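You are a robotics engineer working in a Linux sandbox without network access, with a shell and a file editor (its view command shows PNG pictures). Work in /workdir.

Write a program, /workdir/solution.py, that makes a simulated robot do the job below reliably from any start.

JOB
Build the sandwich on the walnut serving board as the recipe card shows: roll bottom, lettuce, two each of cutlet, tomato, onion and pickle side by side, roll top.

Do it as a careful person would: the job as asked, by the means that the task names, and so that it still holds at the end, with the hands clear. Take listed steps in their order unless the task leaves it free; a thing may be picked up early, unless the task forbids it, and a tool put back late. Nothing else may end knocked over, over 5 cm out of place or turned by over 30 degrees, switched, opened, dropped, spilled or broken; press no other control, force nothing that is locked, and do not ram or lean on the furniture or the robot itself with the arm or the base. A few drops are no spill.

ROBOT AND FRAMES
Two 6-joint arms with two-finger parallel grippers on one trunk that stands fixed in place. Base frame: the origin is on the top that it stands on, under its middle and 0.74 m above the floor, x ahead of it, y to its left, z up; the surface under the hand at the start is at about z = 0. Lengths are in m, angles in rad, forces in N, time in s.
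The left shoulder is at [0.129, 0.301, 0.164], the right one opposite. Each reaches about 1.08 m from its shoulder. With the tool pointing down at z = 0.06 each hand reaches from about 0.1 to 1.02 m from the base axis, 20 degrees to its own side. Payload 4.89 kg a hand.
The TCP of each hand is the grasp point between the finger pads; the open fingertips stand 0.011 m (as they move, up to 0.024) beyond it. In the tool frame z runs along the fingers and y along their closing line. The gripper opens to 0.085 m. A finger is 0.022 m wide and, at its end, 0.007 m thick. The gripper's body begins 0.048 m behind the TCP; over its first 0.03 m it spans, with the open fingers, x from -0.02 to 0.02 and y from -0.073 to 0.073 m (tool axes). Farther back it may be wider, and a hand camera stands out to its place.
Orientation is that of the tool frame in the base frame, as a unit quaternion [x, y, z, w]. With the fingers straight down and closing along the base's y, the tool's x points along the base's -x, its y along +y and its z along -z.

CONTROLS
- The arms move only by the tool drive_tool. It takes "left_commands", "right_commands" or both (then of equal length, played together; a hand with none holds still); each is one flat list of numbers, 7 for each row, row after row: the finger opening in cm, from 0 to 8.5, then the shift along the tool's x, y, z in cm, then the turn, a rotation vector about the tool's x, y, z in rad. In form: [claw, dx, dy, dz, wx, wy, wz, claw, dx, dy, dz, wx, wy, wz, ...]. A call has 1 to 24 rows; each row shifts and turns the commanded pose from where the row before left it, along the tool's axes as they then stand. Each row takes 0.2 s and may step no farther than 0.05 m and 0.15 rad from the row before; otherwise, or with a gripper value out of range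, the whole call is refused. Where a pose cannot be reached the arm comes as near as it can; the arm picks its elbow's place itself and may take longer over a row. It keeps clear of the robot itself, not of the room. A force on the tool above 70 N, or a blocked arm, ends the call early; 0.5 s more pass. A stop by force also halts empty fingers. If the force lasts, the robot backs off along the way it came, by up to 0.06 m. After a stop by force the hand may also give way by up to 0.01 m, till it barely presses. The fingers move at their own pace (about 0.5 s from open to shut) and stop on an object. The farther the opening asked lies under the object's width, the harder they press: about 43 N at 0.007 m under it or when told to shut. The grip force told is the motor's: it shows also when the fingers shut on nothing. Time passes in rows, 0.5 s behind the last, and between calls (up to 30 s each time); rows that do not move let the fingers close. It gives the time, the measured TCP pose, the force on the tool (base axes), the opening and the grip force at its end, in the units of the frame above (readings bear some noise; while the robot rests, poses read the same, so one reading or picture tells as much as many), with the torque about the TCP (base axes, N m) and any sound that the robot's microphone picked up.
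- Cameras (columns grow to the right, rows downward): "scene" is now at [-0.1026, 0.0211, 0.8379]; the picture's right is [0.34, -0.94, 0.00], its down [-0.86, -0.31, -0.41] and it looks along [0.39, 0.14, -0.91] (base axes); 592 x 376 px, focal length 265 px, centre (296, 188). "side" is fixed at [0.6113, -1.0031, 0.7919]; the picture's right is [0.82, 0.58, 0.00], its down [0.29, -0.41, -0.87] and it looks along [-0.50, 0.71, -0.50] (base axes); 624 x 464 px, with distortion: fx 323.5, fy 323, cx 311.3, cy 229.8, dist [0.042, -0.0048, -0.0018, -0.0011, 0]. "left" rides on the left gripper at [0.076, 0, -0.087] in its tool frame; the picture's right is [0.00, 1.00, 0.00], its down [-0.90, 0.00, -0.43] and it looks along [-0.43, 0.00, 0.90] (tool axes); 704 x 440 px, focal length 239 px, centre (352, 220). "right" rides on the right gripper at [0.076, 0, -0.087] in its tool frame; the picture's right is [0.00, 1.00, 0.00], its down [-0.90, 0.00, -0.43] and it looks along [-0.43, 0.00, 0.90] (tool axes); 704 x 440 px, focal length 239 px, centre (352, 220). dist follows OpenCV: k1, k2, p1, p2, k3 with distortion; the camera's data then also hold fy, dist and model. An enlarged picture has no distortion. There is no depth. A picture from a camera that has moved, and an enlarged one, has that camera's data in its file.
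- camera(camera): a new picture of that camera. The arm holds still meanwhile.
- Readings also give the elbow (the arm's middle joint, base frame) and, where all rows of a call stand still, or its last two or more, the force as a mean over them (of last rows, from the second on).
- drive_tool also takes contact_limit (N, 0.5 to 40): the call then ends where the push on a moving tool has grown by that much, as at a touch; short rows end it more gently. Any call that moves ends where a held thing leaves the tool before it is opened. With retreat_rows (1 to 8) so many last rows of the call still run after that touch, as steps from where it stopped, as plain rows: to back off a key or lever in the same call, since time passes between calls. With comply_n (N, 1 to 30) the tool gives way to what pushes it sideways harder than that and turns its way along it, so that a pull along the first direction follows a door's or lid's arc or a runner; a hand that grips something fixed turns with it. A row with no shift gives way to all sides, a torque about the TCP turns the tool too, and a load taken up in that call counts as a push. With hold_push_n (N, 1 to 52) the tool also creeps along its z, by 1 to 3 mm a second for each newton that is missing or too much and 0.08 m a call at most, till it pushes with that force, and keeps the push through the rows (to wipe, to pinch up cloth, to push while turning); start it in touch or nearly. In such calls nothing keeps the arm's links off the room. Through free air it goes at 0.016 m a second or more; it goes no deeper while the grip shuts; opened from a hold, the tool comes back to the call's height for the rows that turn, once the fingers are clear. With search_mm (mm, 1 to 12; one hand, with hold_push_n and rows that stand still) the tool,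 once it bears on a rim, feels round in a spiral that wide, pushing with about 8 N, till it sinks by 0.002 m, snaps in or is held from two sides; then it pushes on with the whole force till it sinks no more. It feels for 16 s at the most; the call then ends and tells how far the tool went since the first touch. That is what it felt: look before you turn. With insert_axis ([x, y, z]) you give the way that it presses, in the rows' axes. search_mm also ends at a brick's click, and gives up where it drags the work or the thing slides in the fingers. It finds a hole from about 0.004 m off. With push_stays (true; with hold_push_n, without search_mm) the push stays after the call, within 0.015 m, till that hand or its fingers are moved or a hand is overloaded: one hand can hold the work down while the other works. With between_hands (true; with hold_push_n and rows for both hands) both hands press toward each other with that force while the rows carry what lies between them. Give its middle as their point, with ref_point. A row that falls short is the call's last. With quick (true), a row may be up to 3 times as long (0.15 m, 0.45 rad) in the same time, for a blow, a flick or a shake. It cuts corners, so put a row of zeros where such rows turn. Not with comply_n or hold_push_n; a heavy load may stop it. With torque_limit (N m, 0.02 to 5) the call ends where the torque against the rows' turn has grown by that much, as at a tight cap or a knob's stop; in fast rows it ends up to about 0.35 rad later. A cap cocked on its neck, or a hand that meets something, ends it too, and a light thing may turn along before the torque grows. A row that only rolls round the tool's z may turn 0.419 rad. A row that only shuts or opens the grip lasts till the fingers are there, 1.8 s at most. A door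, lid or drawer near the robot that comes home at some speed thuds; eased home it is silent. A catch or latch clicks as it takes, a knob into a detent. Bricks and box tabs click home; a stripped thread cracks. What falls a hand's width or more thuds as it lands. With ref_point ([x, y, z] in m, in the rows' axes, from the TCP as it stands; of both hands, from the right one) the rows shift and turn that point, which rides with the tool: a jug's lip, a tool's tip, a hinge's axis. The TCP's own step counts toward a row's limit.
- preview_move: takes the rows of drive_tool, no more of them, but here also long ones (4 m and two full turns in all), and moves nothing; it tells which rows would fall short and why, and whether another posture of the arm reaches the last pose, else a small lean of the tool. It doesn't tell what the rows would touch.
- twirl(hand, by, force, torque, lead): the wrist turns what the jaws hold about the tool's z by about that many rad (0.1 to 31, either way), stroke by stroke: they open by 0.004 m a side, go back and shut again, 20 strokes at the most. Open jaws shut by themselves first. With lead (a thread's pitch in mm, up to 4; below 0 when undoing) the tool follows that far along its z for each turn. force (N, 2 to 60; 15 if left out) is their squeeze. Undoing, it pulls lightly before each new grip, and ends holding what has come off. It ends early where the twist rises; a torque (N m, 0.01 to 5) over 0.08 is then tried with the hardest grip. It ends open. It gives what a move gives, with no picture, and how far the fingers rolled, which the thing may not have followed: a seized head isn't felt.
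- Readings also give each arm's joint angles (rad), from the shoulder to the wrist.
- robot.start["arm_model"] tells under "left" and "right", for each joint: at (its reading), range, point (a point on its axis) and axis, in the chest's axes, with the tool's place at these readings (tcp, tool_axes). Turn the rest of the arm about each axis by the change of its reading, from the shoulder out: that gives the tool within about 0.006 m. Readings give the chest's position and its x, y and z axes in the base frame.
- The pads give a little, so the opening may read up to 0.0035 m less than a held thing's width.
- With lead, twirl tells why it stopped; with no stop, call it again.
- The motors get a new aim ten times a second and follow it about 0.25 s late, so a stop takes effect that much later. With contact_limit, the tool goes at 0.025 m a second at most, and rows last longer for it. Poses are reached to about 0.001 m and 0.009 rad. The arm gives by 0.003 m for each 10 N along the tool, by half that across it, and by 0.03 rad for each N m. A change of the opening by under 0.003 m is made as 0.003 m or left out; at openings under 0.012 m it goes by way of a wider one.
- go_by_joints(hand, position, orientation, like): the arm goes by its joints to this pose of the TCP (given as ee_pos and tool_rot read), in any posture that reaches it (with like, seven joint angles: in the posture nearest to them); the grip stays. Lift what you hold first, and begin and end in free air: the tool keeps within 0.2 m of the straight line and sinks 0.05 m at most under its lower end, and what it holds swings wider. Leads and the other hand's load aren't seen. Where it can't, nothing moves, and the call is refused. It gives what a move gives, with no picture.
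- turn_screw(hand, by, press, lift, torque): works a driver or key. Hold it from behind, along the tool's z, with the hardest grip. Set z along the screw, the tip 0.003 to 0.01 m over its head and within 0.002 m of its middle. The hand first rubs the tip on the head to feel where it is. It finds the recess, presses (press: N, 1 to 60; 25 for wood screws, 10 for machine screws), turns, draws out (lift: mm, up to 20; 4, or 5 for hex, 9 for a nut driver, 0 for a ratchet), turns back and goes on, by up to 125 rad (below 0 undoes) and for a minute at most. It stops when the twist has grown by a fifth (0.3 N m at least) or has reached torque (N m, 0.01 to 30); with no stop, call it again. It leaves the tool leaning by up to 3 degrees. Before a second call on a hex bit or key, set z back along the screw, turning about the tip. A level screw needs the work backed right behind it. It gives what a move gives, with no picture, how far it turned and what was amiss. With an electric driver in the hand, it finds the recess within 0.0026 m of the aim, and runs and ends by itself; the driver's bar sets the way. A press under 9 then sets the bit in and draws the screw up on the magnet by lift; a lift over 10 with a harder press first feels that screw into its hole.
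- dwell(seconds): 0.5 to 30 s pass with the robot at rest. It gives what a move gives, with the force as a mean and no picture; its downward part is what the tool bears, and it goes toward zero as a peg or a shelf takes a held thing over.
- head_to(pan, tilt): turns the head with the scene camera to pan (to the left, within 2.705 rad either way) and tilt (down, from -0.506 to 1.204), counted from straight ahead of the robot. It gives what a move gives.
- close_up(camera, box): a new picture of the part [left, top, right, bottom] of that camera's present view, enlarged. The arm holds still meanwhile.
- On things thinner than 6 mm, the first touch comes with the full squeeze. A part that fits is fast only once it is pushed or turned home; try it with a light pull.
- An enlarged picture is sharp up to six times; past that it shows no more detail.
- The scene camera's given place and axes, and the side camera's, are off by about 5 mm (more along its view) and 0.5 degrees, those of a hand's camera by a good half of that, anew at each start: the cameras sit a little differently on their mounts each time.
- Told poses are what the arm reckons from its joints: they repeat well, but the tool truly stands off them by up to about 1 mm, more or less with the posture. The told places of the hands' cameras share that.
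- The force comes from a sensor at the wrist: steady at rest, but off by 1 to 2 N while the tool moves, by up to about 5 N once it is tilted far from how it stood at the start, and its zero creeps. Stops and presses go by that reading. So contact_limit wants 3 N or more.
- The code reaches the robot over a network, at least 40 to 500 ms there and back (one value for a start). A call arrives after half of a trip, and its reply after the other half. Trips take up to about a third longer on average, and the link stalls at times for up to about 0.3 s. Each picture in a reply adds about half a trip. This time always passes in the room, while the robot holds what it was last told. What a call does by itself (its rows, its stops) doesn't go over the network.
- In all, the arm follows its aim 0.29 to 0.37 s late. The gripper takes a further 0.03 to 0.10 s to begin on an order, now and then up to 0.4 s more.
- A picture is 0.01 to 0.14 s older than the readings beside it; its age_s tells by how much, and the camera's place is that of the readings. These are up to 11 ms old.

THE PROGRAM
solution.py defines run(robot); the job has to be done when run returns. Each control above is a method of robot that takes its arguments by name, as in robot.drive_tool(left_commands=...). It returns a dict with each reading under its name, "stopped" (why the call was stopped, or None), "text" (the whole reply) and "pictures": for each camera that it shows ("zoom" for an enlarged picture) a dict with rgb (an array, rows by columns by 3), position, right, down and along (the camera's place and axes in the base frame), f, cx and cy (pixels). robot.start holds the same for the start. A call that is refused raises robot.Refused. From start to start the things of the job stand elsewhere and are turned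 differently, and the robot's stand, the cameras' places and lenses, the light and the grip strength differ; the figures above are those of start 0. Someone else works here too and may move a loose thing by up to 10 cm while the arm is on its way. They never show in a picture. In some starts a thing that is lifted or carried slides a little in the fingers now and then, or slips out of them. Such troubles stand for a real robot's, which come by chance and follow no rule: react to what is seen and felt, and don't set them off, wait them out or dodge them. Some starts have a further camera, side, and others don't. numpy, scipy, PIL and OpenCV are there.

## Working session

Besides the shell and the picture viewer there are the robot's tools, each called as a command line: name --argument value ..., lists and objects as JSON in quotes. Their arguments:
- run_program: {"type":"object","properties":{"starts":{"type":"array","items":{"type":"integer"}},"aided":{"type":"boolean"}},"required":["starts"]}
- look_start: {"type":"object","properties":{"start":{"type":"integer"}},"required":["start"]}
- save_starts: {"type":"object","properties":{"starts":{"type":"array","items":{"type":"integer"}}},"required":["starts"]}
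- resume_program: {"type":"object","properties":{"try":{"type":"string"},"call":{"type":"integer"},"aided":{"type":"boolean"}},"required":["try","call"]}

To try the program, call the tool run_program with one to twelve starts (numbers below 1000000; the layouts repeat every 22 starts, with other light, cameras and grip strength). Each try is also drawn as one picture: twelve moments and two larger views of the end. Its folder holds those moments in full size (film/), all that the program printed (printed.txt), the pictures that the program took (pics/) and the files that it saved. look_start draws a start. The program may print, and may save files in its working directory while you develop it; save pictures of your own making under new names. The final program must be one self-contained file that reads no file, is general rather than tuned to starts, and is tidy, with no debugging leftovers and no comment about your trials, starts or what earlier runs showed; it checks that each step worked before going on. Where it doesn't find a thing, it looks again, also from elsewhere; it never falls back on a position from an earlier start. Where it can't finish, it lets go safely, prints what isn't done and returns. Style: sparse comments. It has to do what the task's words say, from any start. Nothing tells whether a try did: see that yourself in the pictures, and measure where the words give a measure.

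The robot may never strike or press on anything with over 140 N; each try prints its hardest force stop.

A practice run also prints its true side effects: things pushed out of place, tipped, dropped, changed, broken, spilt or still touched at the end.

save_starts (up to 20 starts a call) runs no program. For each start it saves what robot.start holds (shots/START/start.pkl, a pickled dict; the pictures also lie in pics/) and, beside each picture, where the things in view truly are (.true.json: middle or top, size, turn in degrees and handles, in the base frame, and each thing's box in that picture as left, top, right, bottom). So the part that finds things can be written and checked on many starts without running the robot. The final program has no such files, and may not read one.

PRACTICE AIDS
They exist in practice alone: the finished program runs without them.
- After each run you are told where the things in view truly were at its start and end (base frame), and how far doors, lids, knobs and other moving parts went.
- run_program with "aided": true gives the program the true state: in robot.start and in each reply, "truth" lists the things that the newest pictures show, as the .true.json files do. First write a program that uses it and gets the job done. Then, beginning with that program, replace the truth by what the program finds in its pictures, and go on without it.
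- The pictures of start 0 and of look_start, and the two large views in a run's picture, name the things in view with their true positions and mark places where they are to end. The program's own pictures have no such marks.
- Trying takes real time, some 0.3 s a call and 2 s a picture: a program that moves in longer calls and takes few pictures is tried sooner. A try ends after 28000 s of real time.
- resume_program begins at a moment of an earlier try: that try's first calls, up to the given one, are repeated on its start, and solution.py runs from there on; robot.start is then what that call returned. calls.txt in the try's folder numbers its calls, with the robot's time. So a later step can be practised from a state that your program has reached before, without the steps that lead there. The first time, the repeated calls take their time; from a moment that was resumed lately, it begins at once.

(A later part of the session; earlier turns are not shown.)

View /workdir/dev/m1.png

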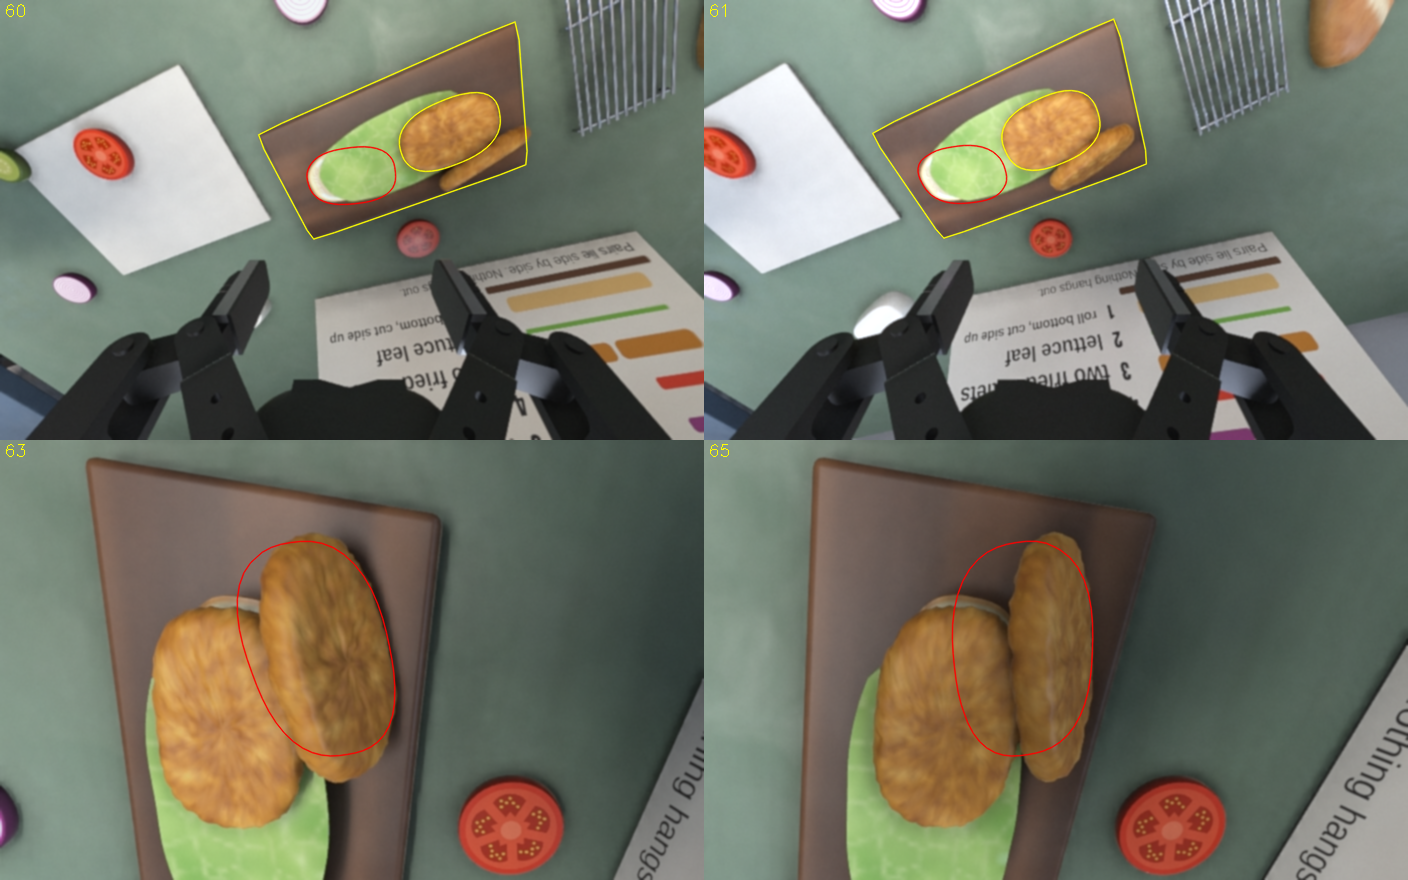

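```bash
cd /workdir; wc -l src/*.py; cat src/a_head.py src/b_kinds.py; cat dev/mk.sh; cat dev/harness.py; cat dev/drop.py
```

```text
  134 src/a_head.py
   56 src/b_kinds.py
   14 src/b_palette.py
  114 src/c_view.py
  265 src/c_vision.py
  172 src/d_arm.py
   61 src/e_grasp.py
  508 src/f_cook.py
 1324 total
"""Builds the cutlet sandwich of the recipe card on the walnut serving board."""
from dataclasses import dataclass, replace
from functools import cached_property
from itertools import chain, product

import cv2
import numpy as np
from scipy import ndimage
from scipy.optimize import least_squares
from scipy.spatial import ConvexHull
from scipy.spatial.transform import Rotation

UP = np.array([0.0, 0.0, 1.0])
DOWN = np.diag([-1.0, 1.0, -1.0])
FULL_OPENING = 0.085
FINGER_HALF_WIDTH = 0.011
FINGER_THICKNESS = 0.007
PAD_THICKNESS = 0.002
WRIST_OFFSET = 0.134
WRIST_TO_TCP = 0.242


class Trouble(Exception):
    """A step did not work out."""


def turn(vector):
    return Rotation.from_rotvec(vector).as_matrix()


def turn_of(matrix):
    return Rotation.from_matrix(matrix).as_rotvec()


def yawed(angle):
    return turn(UP * angle)


def wrap(angle, period=2 * np.pi):
    return (angle + period / 2) % period - period / 2


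def lean_of(normal):
    """The shortest turn that takes the vertical to this direction."""
    axis = np.cross(UP, normal)
    size = np.linalg.norm(axis)
    return axis * (np.arctan2(size, normal[2]) / size if size > 1e-9 else 0.0)


def apart(a, b):
    """Level distance of two points."""
    return np.linalg.norm(np.asarray(a)[:2] - np.asarray(b)[:2])


def box(xs, ys, zs):
    return np.array([[x, y, z] for x in xs for y in ys for z in zs], float)


def fingertip(opening):
    """How far the fingertips stand beyond the TCP."""
    return np.sqrt(0.05715 ** 2 - (0.0376 - (FULL_OPENING - opening) / 2) ** 2) - 0.0325


def tip_corners(opening):
    ys = [side * (opening / 2 + out) for side in (-1, 1) for out in (0, FINGER_THICKNESS)]
    return box((-FINGER_HALF_WIDTH, FINGER_HALF_WIDTH), ys, [fingertip(opening)])


def hand_parts(opening):
    """Corner points of the gripper's convex parts in the tool frame."""
    def slab(half_x, ys, z):
        return box((-half_x, half_x), ys, [z])

    tip, gap = fingertip(opening), opening / 2
    finger = [slab(0.011, (gap, gap + 0.008), tip), slab(0.011, (gap, gap + 0.016), tip - 0.012),
              slab(0.012, (gap, gap + 0.020), tip - 0.040)]
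    links = [slab(0.020, (gap + 0.002, gap + 0.028), tip - 0.044), slab(0.020, (0.006, 0.066), -0.080)]
    palm = [slab(0.032, (-0.040, 0.040), -0.059), slab(0.036, (-0.040, 0.040), -0.085)]
    return [np.vstack(part) * [1, side, 1] for part in (finger, links) for side in (1, -1)] + [np.vstack(palm)]


def hand_bulk(opening):
    """Points on the hand behind its fingers: knuckles, body, camera and wrist."""
    knuckle = opening / 2 + 0.026
    return np.vstack([box((-0.02, 0.02), (-knuckle, knuckle), [fingertip(opening) - 0.042]),
                      box((-0.02, 0.02), (-0.073, -0.035, 0, 0.035, 0.073), (-0.048, -0.078)),
                      box((0.05, 0.10), (-0.025, 0.025), (-0.078, -0.12)),
                      box((-0.04, 0.04), (-0.04, 0.04), (-0.12, -0.18, -0.24))])


@dataclass(frozen=True, eq=False)
class Pose:
    p: np.ndarray
    R: np.ndarray

    def __matmul__(self, other):
        return Pose(self.p + self.R @ other.p, self.R @ other.R)

    def inverse(self):
        return Pose(-self.R.T @ self.p, self.R.T)

    def apply(self, points):
        return np.asarray(points) @ self.R.T + self.p

    def shifted(self, by):
        return Pose(self.p + by, self.R)

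    def at_height(self, z):
        return Pose(np.array([self.p[0], self.p[1], z]), self.R)

    def is_near(self, other, distance, angle):
        return np.linalg.norm(self.p - other.p) < distance and np.linalg.norm(turn_of(self.R.T @ other.R)) < angle

    @property
    def yaw(self):
        return np.arctan2(self.R[1, 0], self.R[0, 0])

    @property
    def tilt(self):
        return np.arccos(min(1.0, abs(self.R[2, 2])))


def level(x, y, z, yaw=0.0):
    return Pose(np.array([x, y, z], float), yawed(yaw))


def leaning(roll, pitch):
    return Pose(np.zeros(3), turn([roll, pitch, 0.0]))


def hand_down(x, y, z, yaw=0.0):
    return Pose(np.array([x, y, z], float), yawed(yaw) @ DOWN)


@dataclass(frozen=True, eq=False)
class Kind:
    """Size, shape, look and handling of one sort of thing. Its x is its long axis, its origin its middle."""
    name: str
    length: float
    width: float
    height: float
    squareness: float       # exponent of the superellipse that is its outline
    profile: tuple          # (share of the height from the middle, inset) of that outline
    looks: dict             # how much each colour of the palette speaks for it
    squeeze: float = 0.0    # how far under its width the fingers close
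    hold: float = 0.0       # the least grip force that counts as a hold
    tips: float = 0.0025    # height of the gripping fingertips over its underside
    play: float = 0.005     # how far from its place it may lie
    sag: float = 0.0        # how far its ends hang down when it is held by its middle

    @property
    def is_round(self):
        return self.length == self.width

    @cached_property
    def on_edge(self):
        """Its shape from above when it stands steeply."""
        return replace(self, width=1.6 * self.height)

    def outline(self, inset=0.0, count=48):
        angle = np.linspace(0, 2 * np.pi, count, endpoint=False)
        rim = np.column_stack([np.cos(angle), np.sin(angle)])
        rim /= np.linalg.norm(rim, self.squareness, axis=1, keepdims=True)
        return rim * [self.length / 2 - inset, self.width / 2 - inset]

    @cached_property
    def surface(self):
        rings = [(self.outline(inset), share * self.height) for share, inset in self.profile]
        return np.vstack([np.column_stack([ring, np.full(len(ring), z)]) for ring, z in rings])


SLAB = ((-0.5, 0.0), (0.5, 0.0))
BOARD = Kind("serving board", 0.250, 0.130, 0.016, 40, ((-0.45, 0.0), (0.4, 0.0)), {"walnut": 1, "crust": 0.5})
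ROLL_BOTTOM = Kind("roll bottom", 0.180, 0.058, 0.020, 2.8, ((-0.5, 0.006), (-0.1, 0.0), (0.45, 0.0)),
                   {"crumb": 1, "white": 0.6, "crust": 0.4}, squeeze=0.011, hold=1.4, play=0.012, sag=0.015)
LETTUCE = Kind("lettuce leaf", 0.145, 0.073, 0.0015, 2.6, ((0.0, 0.0),),
               {"lettuce": 1, "pickle": 0.3}, squeeze=0.014, tips=-0.011, play=0.009, sag=0.015)
CUTLET = Kind("cutlet", 0.085, 0.055, 0.016, 2.5, ((-0.5, 0.005), (-0.2, 0.0), (0.2, 0.0), (0.5, 0.005)),
              {"cutlet": 1, "crust": 0.3}, squeeze=0.0025, hold=1.0, play=0.006)
TOMATO = Kind("tomato slice", 0.052, 0.052, 0.009, 2, SLAB, {"tomato": 1}, squeeze=0.0045, hold=0.75)
ONION = Kind("onion slice", 0.048, 0.048, 0.009, 2, SLAB, {"onion": 1}, squeeze=0.0023, hold=0.75)
PICKLE = Kind("pickle chip", 0.036, 0.036, 0.009, 2, SLAB, {"pickle": 1}, squeeze=0.003, hold=0.7)
ROLL_TOP = Kind("roll top", 0.180, 0.058, 0.026, 2.8, ((-0.5, 0.0), (-0.1, 0.001), (0.25, 0.007), (0.5, 0.020)),
                {"crust": 1, "crumb": 0.5, "cutlet": 0.5}, squeeze=0.012, hold=1.4, play=0.007, sag=0.010)
FOODS = (ROLL_BOTTOM, ROLL_TOP, LETTUCE, CUTLET, TOMATO, ONION, PICKLE)

SINGLE, PAIR = (0.0,), (-0.0445, 0.0445)
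RECIPE = ((ROLL_BOTTOM, SINGLE), (LETTUCE, SINGLE), (CUTLET, PAIR), (TOMATO, PAIR), (ONION, PAIR), (PICKLE, PAIR),
          (ROLL_TOP, SINGLE))

#!/bin/sh
cd /workdir; cat src/[a-z]_*.py $@ > solution.py; python3 -m pyflakes solution.py 2>/dev/null; python3 -c "import solution"; wc -l solution.py


# ---------------- development harness ----------------
import pickle, time, traceback
_real_run = run
_S = dict(truth={}, clock=0, n=0, views=[], events=[])
_f = open('log.txt', 'w')
def _log(*a):
    _f.write('%6.1f ' % _S['clock'] + ' '.join(str(x) for x in a) + '\n'); _f.flush()
_print = print
def print(*a):
    _print('%.0f' % _S['clock'], *a); _log('PRINT', *a)
_TN = {'cutlet': 'fried cutlet', 'onion slice': 'red onion slice', 'serving board': 'walnut serving board'}
def _truth(piece):
    ts = [t for t in _S['truth'] if t['name'] == _TN.get(piece.kind.name, piece.kind.name)]
    return min(ts, key=lambda t: np.linalg.norm(np.array(t['centre']) - piece.pose.p)) if ts else None
def _d(piece):
    if piece is None: return 'None'
    s = '%s %s yaw %.0f tilt %.1f q %.2f' % (piece.kind.name, (piece.pose.p * 1000).round(), np.degrees(piece.pose.yaw), np.degrees(piece.pose.tilt), piece.score)
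    t = _truth(piece)
    if t:
        s += ' | err %s' % ((piece.pose.p - t['centre']) * 1000).round(1)
        if 'yaw' in t:
            if not piece.kind.is_round: s += ' dyaw %.1f' % np.degrees(wrap(piece.pose.yaw - np.radians(t['yaw'] + 90 * (piece.kind is CUTLET)), np.pi))
            s += ' true tilt %s' % t.get('tilt')
    return s
class _Robot:
    def __init__(s, r): s.r = r; s.start = r.start; s.Refused = r.Refused; s.calls = 0
    def __getattr__(s, name):
        def call(**k):
            s.calls += 1
            try: rep = getattr(s.r, name)(**k)
            except s.Refused as e:
                _log('REFUSED', name, e); raise
            _S['clock'] = rep.get('clock', _S['clock']); _S['rep'] = rep
            if name in ('camera', 'close_up'):
                _S['n'] += 1; _S['truth'] = rep.get('truth') or []
                for p in rep['pictures'].values(): p['_n'] = _S['n']
            if name == 'preview_move' and 'fall short' in rep['text']: _log('  preview:', rep['text'][:230].replace('\n', ' '))
            if 'hold_push_n' in k: _log('  push:', rep['text'][:200].replace('\n', ' | '))
            if rep.get('stopped'): _log('  STOP call', s.calls, rep['stopped'])
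            if name == 'drive_tool' and ('sound' in rep['text'] or 'thud' in rep['text']): _log('  SOUND', [l for l in rep['text'].split('\n') if 'sound' in l or 'thud' in l])
            return rep
        return call
_vi = View.__init__
def _view_init(s, picture, seat, mount, opening, gain):
    _vi(s, picture, seat, mount, opening, gain); s.n = picture.get('_n')
    _S['views'].append(dict(n=s.n, seat=(seat.p, seat.R), mount=mount, opening=opening, gain=gain, truth=_S['truth']))
View.__init__ = _view_init
def _pk(p): return None if p is None else (p.kind.name, p.pose.p, p.pose.R, p.score)
def _wrapf(name):
    f = globals()[name]
    def g(piece, views, *a, **k):
        r = f(piece, views, *a, **k)
        who = traceback.extract_stack()[-2].name
        _log('  ', name, 'in', who, [v.n for v in views], _d(r))
        _S['events'].append(dict(f=name, who=who, piece=_pk(piece[0] if isinstance(piece, list) else piece), views=[v.n for v in views], a=a, k=k, r=_pk(r)))
        return r
    globals()[name] = g
for _n in ('fit_outline', 'measure'): _wrapf(_n)
def _wrapm(cls, name, after=None):
    f = getattr(cls, name)
    def g(s, *a, **k):
        if not after: _log(name, 'call', _R.calls, *[getattr(x, 'name', getattr(x, 'side', '')) for x in a])
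        r = f(s, *a, **k)
        if after: _log('  ', name, after(s, a, r))
        return r
    setattr(cls, name, g)
for _n in ('find', 'pick', 'free', 'gather', 'place', 'check_layer', 'let_go', 'stand_back'): _wrapm(Cook, _n)
_wrapm(Cook, 'approach', lambda s, a, r: '%s open %.3f cost %.2f tool tilt %.0f twist %.2f at %s' % (r[0].side, r[1].opening, r[1].cost, np.degrees(r[1].pose.tilt), r[0].attitude(r[1].pose)[2], r[1].pose.p.round(4)))
_wrapm(Cook, 'carry', lambda s, a, r: '%s force %.2f width %.4f' % (r, a[0].grip_force, a[0].width))
_wrapm(Cook, 'check_layer', lambda s, a, r: 'empty %s misses %s' % (r, [float(round(min(p.miss(s.slot(a[0], o)) for o in a[1]) * 1000, 1)) for p in s.filled]))
_wrapm(Arm, 'feel_down', lambda s, a, r: 'touch %s off %s' % (r and round(r * 1000, 1), ((s.pose.p - a[0].p) * 1000).round(1)))
_wrapm(Arm, 'set_opening', lambda s, a, r: '%.4f -> %.4f force %.2f fz %.1f' % (s.opening, s.width, s.grip_force, _S['rep'][s.side + '_ft_force'][2]))
_wrapm(Arm, 'holds_with', lambda s, a, r: '%s %s last %.1f' % (a[0], r, s.grip_force))
_wrapm(Cook, 'look_past_glare', lambda s, a, r: r and 'view %d tilt %.2f' % (r.n, r.tool.tilt))
_sn = spot_near
def spot_near(view, guess, without=()):
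    r = _sn(view, guess, without)
    if r is None or r.score < 0.7: _log('   spot_near', view.n, guess.kind.name, (guess.pose.p * 1000).round(), r and round(float(r.score), 2))
    return r
def run(robot):
    global _R
    _R = _Robot(robot); t0 = time.time()
    try: _real_run(_R)
    except Exception:
        _print(traceback.format_exc()); _log(traceback.format_exc())
    _log('real', round(time.time() - t0), 'cpu', round(time.process_time()), 'calls', _R.calls)
    pickle.dump(dict(views=_S['views'], events=_S['events']), open('log.pkl', 'wb'))

# deliberate drops to exercise the recovery
import random
_rng = None
_DROP = dict(p=0.5, n=0)
_carry0 = Cook.bring
def _bring(s, arm, offset):
    global _rng
    if _rng is None: _rng = random.Random(repr(_R.start['left_ee_pos']) + repr(_R.start['pictures']['left']['f']) + repr(_R.start['pictures']['left']['position']))
    k = arm.load.kind
    if k in (CUTLET, TOMATO, ONION, PICKLE) and s.setbacks < 3 and _rng.random() < _DROP['p']:
        way, spin = s.way_to_slot(arm, offset)
        rows = arm.rows(way, 0.12)
        n = min(len(rows), _rng.randint(3, 22))
        cmd = arm.commands(rows[:n])[arm.side + '_commands']
        for i in range(max(0, n - 3), n): cmd[7 * i] = (k.width + 0.006) * 100
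        arm.read(arm.robot.drive_tool(**{arm.side + '_commands': cmd}))
        _log('DROP', k.name, 'row', n, 'of', len(rows), 'at', arm.pose.p.round(3), 'call', _R.calls)
        arm.load = None
        raise Trouble('TEST drop of the ' + k.name)
    return _carry0(s, arm, offset)
Cook.bring = _bring
```

```bash
cd /workdir; cat src/c_view.py src/c_vision.py
```

```text
TABLE_COLOUR = np.array([99.0, 114.0, 103.0], np.float32)


def sample(image, pixels, outside=np.nan):
    flat = pixels.reshape(-1, 2)
    return ndimage.map_coordinates(image, flat.T[::-1], float, order=1, cval=outside).reshape(pixels.shape[:-1])


def tints(rgb):
    """Warmth, greenness and brightness of colours."""
    r, g, b = np.moveaxis(np.log(np.asarray(rgb, np.float32) + 12), -1, 0)
    return np.stack([r - b, g - (r + b) / 2, (r + g + b) / 3], axis=-1)


def table_gain(rgb):
    """The factors that bring the table's green to its standard colour, or None where it doesn't show."""
    pixels = cv2.blur(rgb, (3, 3))[::3, ::3].reshape(-1, 3)
    tint = tints(pixels)[:, :2]
    middle = tints(TABLE_COLOUR)[:2]
    for spread in ((0.2, 0.05), (0.15, 0.04), (0.12, 0.03)):
        near = np.linalg.norm((tint - middle) / spread, axis=1) < 1
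        if near.sum() < 500:
            return None
        middle = np.median(tint[near], axis=0)
    return (TABLE_COLOUR / np.median(pixels[near], axis=0)).astype(np.float32)


def told_place(picture):
    axes = np.column_stack([picture["right"], picture["down"], picture["along"]])
    return Pose(np.array(picture["position"]), Rotation.from_matrix(axes).as_matrix())


class View:
    """A hand camera's picture. seat: the camera's told place on the tool; mount: how far it sits off that."""

    def __init__(self, picture, seat, mount, opening, gain):
        self.tool = told_place(picture) @ seat.inverse()
        self.camera = told_place(picture) @ Pose(mount, np.eye(3))
        self.opening = opening
        self.f = picture["f"]
        self.centre = np.array([picture["cx"], picture["cy"]]) - 0.5
        self.rgb = cv2.GaussianBlur(picture["rgb"].astype(np.float32), (0, 0), 0.7) * gain
        self.grey = self.rgb.mean(axis=2)
        self.hidden = self.covered(self.tool.apply(part) for part in hand_parts(opening))

    @cached_property
    def colours(self):
        """How well each pixel matches each colour of the palette."""
        tint = np.moveaxis(tints(self.rgb) / TINT_SPREAD, -1, 0).copy()
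        likeness = {name: sum((1 + ((tint - swatch[:, None, None]) ** 2).sum(axis=0) / 8) ** -6
                              for swatch in tints(swatches) / TINT_SPREAD) for name, swatches in PALETTE.items()}
        total = sum(likeness.values())
        return {name: value / total for name, value in likeness.items()}

    def pixels(self, local):
        return self.f * local[..., :2] / np.maximum(local[..., 2:], 1e-3) + self.centre

    def project(self, points):
        return self.pixels(self.camera.inverse().apply(points))

    def scale(self, point):
        """Pixels for each metre at this point."""
        return self.f / max(self.camera.inverse().apply(point)[2], 0.02)

    def covered(self, bodies):
        """The pixels that convex bodies cover, each given by its points."""
        mask = np.zeros(self.grey.shape, np.uint8)
        for body in bodies:
            local = self.camera.inverse().apply(body)
            if local[:, 2].max() > 0.01:
                cv2.fillConvexPoly(mask, cv2.convexHull(np.clip(self.pixels(local), -2e4, 2e4).astype(np.int32)), 1)
        return ndimage.binary_dilation(mask, iterations=2)

    def share(self, looks, gain=1.0, without=()):
        image = sum(min(1.0, gain * weight) * self.colours[name] for name, weight in looks.items())
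        return np.where(self.hidden | self.covered(without), np.nan, image)


def mount_error(view):
    """How far the camera sits off the view's place for it, from the edges of the dark finger pads."""
    tip = fingertip(view.opening)
    points, outward = [], []
    for y in (-view.opening / 2, view.opening / 2):
        for z in np.linspace(tip - 0.030, tip - 0.006, 12):
            points += [[-FINGER_HALF_WIDTH, y, z], [FINGER_HALF_WIDTH, y + np.sign(y) * PAD_THICKNESS, z]]
            outward += [[-1, 0, 0], [1, 0, 0]]
        for x in np.linspace(-0.006, 0.006, 10):
            points.append([x, y, tip])
            outward.append([0, 0, 1])
    tool = view.camera.inverse() @ view.tool
    local = tool.apply(points)

    def drift(direction):
        return view.pixels(local + 1e-3 * np.array(direction) @ tool.R.T) - view.pixels(local)

    normal = drift(np.cross(outward, [0, 1, 0]))[:, ::-1] * [1, -1]
    normal *= (np.sign((drift(outward) * normal).sum(axis=1)) / np.linalg.norm(normal, axis=1))[:, None]
    grey = view.grey
    pad = np.percentile(grey[-60:], 25)
    best = np.zeros(3)
    for step, reach, gap in ((0.0015, 11, 2.5), (0.0005, 4, 1.2), (0.00015, 4, 0.8)):
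        shifts = best + step * (np.indices([2 * reach + 1] * 3).reshape(3, -1).T - reach)
        edge = view.pixels(local - shifts[:, None])
        outer, inner = sample(grey, edge + gap * normal, pad), sample(grey, edge - gap * normal, pad)
        if gap > 2:
            score = np.clip((outer - inner) / (inner + 5), -0.3, 0.6) - 0.2 * np.clip(inner / pad - 1.5, 0, 2)
        else:
            edge = view.pixels(local - best)
            contrast = sample(grey, edge + 3 * normal, pad) - sample(grey, edge - 3 * normal, pad)
            score = (outer - inner) / np.maximum(contrast, 15)
        best = shifts[score.mean(axis=1).argmax()]
    return best


@dataclass(frozen=True, eq=False)
class Piece:
    kind: Kind
    pose: Pose
    score: float = 0.0

    def covers(self, point, margin=0.0):
        local = self.pose.inverse().apply(point)[..., :2] / (np.array([self.kind.length, self.kind.width]) / 2 + margin)
        return np.linalg.norm(local, self.kind.squareness, axis=-1) < 1

    @property
    def points(self):
        return self.pose.apply(self.kind.surface)

    def miss(self, other):
        """How far its middle or its ends lie from the other's."""
        swing = 0.0 if self.kind.is_round else wrap(self.pose.yaw - other.pose.yaw, np.pi) * self.kind.length / 2
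        x, y, _ = other.pose.inverse().apply(self.pose.p)
        return np.hypot(x, abs(y) + 0.7 * abs(swing))


class Card:
    """The recipe card: a wedge whose foot is the y axis of its pose and that leans back along x."""
    HALF_WIDTH, HEIGHT, DEPTH, LEAN = 0.21, 0.265, 0.193, 0.53

    def __init__(self, pose):
        self.pose = pose
        self.points = pose.apply([[x, y, z] for y in (-self.HALF_WIDTH - 0.015, self.HALF_WIDTH + 0.015) for x, z in (
            (0, 0), (self.DEPTH, 0), (self.DEPTH, self.HEIGHT + 0.01), (self.LEAN * self.HEIGHT, self.HEIGHT + 0.01))])

    def gap(self, points):
        x, y, z = self.pose.inverse().apply(points).T
        face = (self.LEAN * z - x) / np.hypot(1, self.LEAN)
        return np.max([face, np.abs(y) - self.HALF_WIDTH - 0.01, z - self.HEIGHT - 0.01], axis=0).min()


class Plan:
    """A grid on a level plane, to see pictures as from straight above."""

    def __init__(self, low, high, cell):
        self.cell = cell
        self.xy = np.stack(np.meshgrid(*(np.arange(a, b, cell) for a, b in zip(low, high)), indexing="ij"), axis=-1)

    @classmethod
    def round_about(cls, point, radius):
        return cls(point[:2] - radius, point[:2] + radius, radius / 55)

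    def at(self, z):
        return np.dstack([self.xy, np.full(self.xy.shape[:2], z)])

    def stencil(self, radius):
        steps = np.arange(-np.ceil(radius / self.cell), np.ceil(radius / self.cell) + 1) * self.cell
        return np.stack(np.meshgrid(steps, steps, [0.0], indexing="ij"), axis=-1)[:, :, 0]


def stencil_mean(drawing, stencil, least_seen):
    """The drawing's mean under the stencil at each place; what is unseen beyond a share counts as 0."""
    weights = (stencil / stencil.sum()).astype(np.float32)
    total, seen = (cv2.filter2D(image.astype(np.float32), -1, weights, borderType=cv2.BORDER_CONSTANT)
                   for image in (np.nan_to_num(drawing), np.isfinite(drawing)))
    return total / np.maximum(seen, least_seen)


TABLE = Plan((-0.12, -0.82), (0.76, 0.88), 0.004)
SUPPORTS = {"table": 0.0, "white": 0.006, "walnut": BOARD.height}
LEAF_ON_DISH = 0.019


def find_card(views):
    """The card's foot is a straight edge of its width with the table before and beside it."""
    def fused(looks):
        drawings = np.array([sample(view.share(looks), view.project(TABLE.at(0.0))) for view in views])
        seen = np.isfinite(drawings).sum(axis=0)
        return np.where(seen > 0, np.nansum(drawings, axis=0) / np.maximum(seen, 1), np.nan)

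    paper, green = fused({"white": 1, "other": 0.8}), fused({"table": 1})
    stencil = TABLE.stencil(Card.HALF_WIDTH + 0.04)
    best, card = 1.5, None
    for yaw in np.radians(np.arange(-40, 40.1, 1.0)):
        x, y, _ = np.moveaxis(stencil @ yawed(yaw), -1, 0)
        along, behind, before = np.abs(y) < Card.HALF_WIDTH, (x > 0) & (x < 0.016), (x < 0) & (x > -0.016)
        beside = behind & ~along & (np.abs(y) < Card.HALF_WIDTH + 0.03)
        score = (stencil_mean(paper, along & behind, 0.8) + stencil_mean(green, along & before, 0.8)
                 + 0.3 * stencil_mean(green, beside, 0.5))
        at = np.unravel_index(score.argmax(), score.shape)
        if score[at] > best:
            best, card = score[at], Card(level(*TABLE.xy[at], 0.0, yaw))
    return card


def spot(view, kind, z, plan, without=(), steep=False):
    """Rough places at this height where the picture shows this kind's colour and shape, the best first."""
    places = plan.at(z)
    drawing = sample(view.share(kind.looks, without=without), view.project(places))
    stencil = plan.stencil(np.hypot(kind.length, kind.width) / 2 + 0.02)
    shapes = [Piece(form, level(0, 0, 0, yaw)) for form in [kind] + [kind.on_edge] * steep
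              for yaw in np.linspace(0, np.pi, 1 if form.is_round else 24, endpoint=False)]
    scores = []
    for shape in shapes:
        ring = shape.covers(stencil, 0.016) & ~shape.covers(stencil, 0.005)
        inside = stencil_mean(drawing, shape.covers(stencil, -0.002), 0.4 if kind is BOARD else 0.85)
        scores.append(inside - stencil_mean(drawing, ring, 0.3))
    score, best = np.max(scores, axis=0), np.argmax(scores, axis=0)
    found = []
    while score.max() > 0.4 and len(found) < 4:
        at = np.unravel_index(score.argmax(), score.shape)
        found.append(Piece(kind, shapes[best[at]].pose.shifted(places[at]), score[at]))
        score[found[-1].covers(places, 0.4 * kind.width)] = 0
    return found


def spot_near(view, guess, without=(), steep=False):
    """The place nearest to the guess where the picture shows such a piece, or None."""
    plan = Plan.round_about(guess.pose.p, guess.kind.length / 2 + 0.06)
    return min(spot(view, guess.kind, guess.pose.p[2], plan, without, steep), default=None,
               key=lambda piece: apart(piece.pose.p, guess.pose.p))


def is_its_colour(piece, view):
    """Whether the piece looks more like its kind than like any other food of a similar size."""
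    def likeness(kind):
        shares = view.share(kind.looks)[view.covered([piece.points])]
        return np.nansum(shares) / max(np.isfinite(shares).sum(), 1)

    rivals = [kind for kind in FOODS if kind is not piece.kind and 0.75 < kind.length / piece.kind.length < 1.35]
    return likeness(piece.kind) > max([0.3] + [likeness(kind) for kind in rivals])


def outline_edges(view, image, piece, reach):
    """Points of the piece's outline, their pixels and normals, and how many pixels out its edge is seen."""
    surface = piece.kind.surface
    pixels = view.project(piece.points)
    ring = ConvexHull(pixels).vertices
    ring = np.append(ring, ring[0])
    sides = np.diff(pixels[ring], axis=0)
    marks = np.concatenate([[0], np.cumsum(np.linalg.norm(np.diff(surface[ring], axis=0), axis=1))])
    at = (np.arange(96) + 0.5) / 96 * marks[-1]
    points = np.column_stack([np.interp(at, marks, column) for column in surface[ring].T])
    normals = sides[np.searchsorted(marks, at) - 1][:, ::-1] * [1, -1]
    normals /= np.linalg.norm(normals, axis=1, keepdims=True)
    middle = view.project(piece.pose.apply(points))
    reach = max(3.0, reach * view.scale(piece.pose.p))
    steps = np.arange(-reach - 3, reach + 3.01, 0.25)
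    profile = sample(image, middle[:, None] + steps[:, None] * normals[:, None])
    kernel = -np.arange(-12, 13) * np.exp(-np.arange(-12, 13) ** 2 / 60)
    drop = np.nan_to_num(ndimage.correlate1d(profile, kernel / kernel[:12].sum(), axis=1)[:, 12:-12])
    visible = np.isfinite(profile[:, np.abs(steps) <= 3]).all(axis=1)
    steps = steps[12:-12]
    best = (drop * (1 - 0.4 * (steps / reach) ** 2)).argmax(axis=1)
    offsets = np.where(drop[np.arange(len(best)), best] > 0.25, steps[best], np.nan)
    return points[visible], middle[visible], normals[visible], offsets[visible]


def nudge(pose, by):
    return pose @ Pose(np.array(by[:3], float), turn(by[3:6]))


def fit_outline(piece, views, freedom, without=(), reaches=(0.012, 0.006, 0.003, 0.002)):
    """Fits the piece's outline to the pictures. freedom: how far it may shift and turn in its own axes."""
    images = [view.share(piece.kind.looks, 2.0, without) for view in views]
    start, freedom, change = piece.pose, np.append(freedom, 0.001), np.zeros(7)

    def misses(change):
        pose = nudge(start, change * freedom)
        return change[6] * freedom[6] + np.concatenate([
            (((view.project(pose.apply(points)) - middle) * normals).sum(axis=1) - offsets) / view.scale(start.p)
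            for view, (points, middle, normals, offsets) in zip(views, edges)])

    def cost(change):
        miss = np.nan_to_num(misses(change)) / (reach / 4)
        return np.append(np.sign(miss) * np.sqrt(np.log1p(miss ** 2)), 0.7 * change)

    for reach in reaches:
        edges = [outline_edges(view, image, piece, reach) for view, image in zip(views, images)]
        change = least_squares(cost, change, max_nfev=15).x
        piece = replace(piece, pose=nudge(start, change * freedom))
    miss = np.abs(misses(change))
    return replace(piece, score=(miss < 0.002).sum() / max(len(miss), 20 * len(views)))


def fit_face(piece, views):
    """Height and tilt of the piece's top face, from where its pattern lies in two pictures."""
    kind = piece.kind
    half = np.array([kind.length, kind.width]) / 2
    face = Plan(-half, half, kind.width / 70).at(kind.height / 2)
    inside = Piece(kind, level(0, 0, 0)).covers(face, -0.0025 - kind.profile[-1][1])
    across = np.cross(views[1].camera.p - views[0].camera.p, UP)
    across /= np.linalg.norm(across)
    top = Pose(UP * kind.height / 2, np.eye(3))
    flat = level(*(piece.pose @ top).p, piece.pose.yaw)

    def moved(change):
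        return nudge(flat, [0, 0, change[0] * 0.001, change[1] * 0.03, change[2] * 0.03, 0]) @ top.inverse()

    def pattern(view, points):
        grey = np.log(sample(view.grey, view.project(points), 0.0) + 5) * inside
        fine, coarse = (cv2.GaussianBlur(grey, (0, 0), size)[inside] / cv2.GaussianBlur(inside * 1.0, (0, 0), size)[inside]
                        for size in (blur, 3 * blur))
        detail = np.tanh((fine - coarse) / max(np.std(fine - coarse), 1e-6))
        return detail / max(np.linalg.norm(detail), 1e-6)

    def difference(change):
        points, slip = moved(change).apply(face), across * change[3] * 0.0002
        return np.append(pattern(views[0], points + slip) - pattern(views[1], points - slip), 0.01 * change)

    def mismatch(change):
        return np.sum(difference(change) ** 2)

    slopes = range(-12, 13, 6)
    changes = [np.array([z, a, b, 0.0]) for z, a, b in product((-3, 0, 3), slopes, slopes)]
    for blur, count in ((2.0, 5), (0.8, 3)):
        changes = [least_squares(difference, change, max_nfev=12).x for change in sorted(changes, key=mismatch)[:count]]
    best = min(changes, key=mismatch)
    return replace(piece, pose=moved(best)) if mismatch(best) < 0.55 else piece


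def triangulate(views, points):
    """The point nearest to the lines from each camera through its point."""
    rays = [(point - view.camera.p) / np.linalg.norm(point - view.camera.p) for view, point in zip(views, points)]
    across = [np.eye(3) - np.outer(ray, ray) for ray in rays]
    return np.linalg.solve(sum(across), sum(matrix @ view.camera.p for matrix, view in zip(across, views)))


def settled(piece, views):
    """The piece without the small tilts and heights that only come from measuring."""
    kind, pose = piece.kind, piece.pose
    flat = pose.tilt < 0.1 or kind is LETTUCE
    for colour, z in SUPPORTS.items():
        ring = level(*pose.p[:2], z, pose.yaw).apply(np.pad(kind.outline(-0.008), ((0, 0), (0, 1))))
        shares = np.concatenate([sample(view.share({colour: 1}, without=[piece.points]), view.project(ring)) for view in views])
        share = (shares > 0.5).sum() / max(np.isfinite(shares).sum(), 1)
        over = pose.p[2] - kind.height / 2 - z
        if z == 0 and (kind is BOARD or over < 0.002) or abs(over) < 0.0025 * (flat and share > 0.15) + 0.005 * (share > 0.93):
            return replace(piece, pose=level(*pose.p[:2], z + kind.height / 2, pose.yaw))
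    if kind is LETTUCE and abs(pose.p[2] - LEAF_ON_DISH) < 0.008:
        pose = pose.at_height(LEAF_ON_DISH)
    return replace(piece, pose=level(*pose.p, pose.yaw)) if flat else piece


def fit_leaning(piece, views, without):
    """The best fit of the outline from many steep attitudes."""
    freedom = [0.02, 0.02, 0.02, 0.4, 0.4, 0.0 if piece.kind.is_round else 0.3]
    fits = []
    for tilt, way in product((0.7, 1.25), np.arange(8) * np.pi / 4):
        start = replace(piece, pose=piece.pose @ leaning(tilt * np.cos(way), tilt * np.sin(way)))
        fits.append(fit_outline(start, views, freedom, without))
    best = fit_outline(max(fits, key=lambda fit: fit.score), views, freedom, without)
    return best if best.pose.R[2, 2] > 0 else replace(best, pose=best.pose @ leaning(np.pi, 0))


def measure(found, views, without=(), steep=False):
    """The exact pose of a piece that was spotted in two pictures, or None if they don't agree."""
    kind, spin = found[0].kind, 0.0 if found[0].kind.is_round else 0.3
    rough = Piece(kind, Pose(triangulate(views, [piece.pose.p for piece in found]), found[0].pose.R))
    piece = fit_outline(rough, views, [0.02, 0.02, 0.02, 0.3, 0.3, spin], without)
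    if steep and piece.score < 0.85:
        piece = max(piece, fit_leaning(rough, views, without), key=lambda fit: fit.score - 0.05 * fit.pose.tilt)
    if piece.score < 0.5 or not -0.005 < piece.pose.p[2] < 0.12 or not any(is_its_colour(piece, view) for view in views):
        return None
    if piece.pose.tilt > 0.65:
        return piece
    piece = settled(piece if kind in (BOARD, LETTUCE) else fit_face(piece, views), views)
    return fit_outline(piece, views, [0.003, 0.003, 0, 0, 0, 0.1 * spin], without, reaches=(0.003, 0.002))
```

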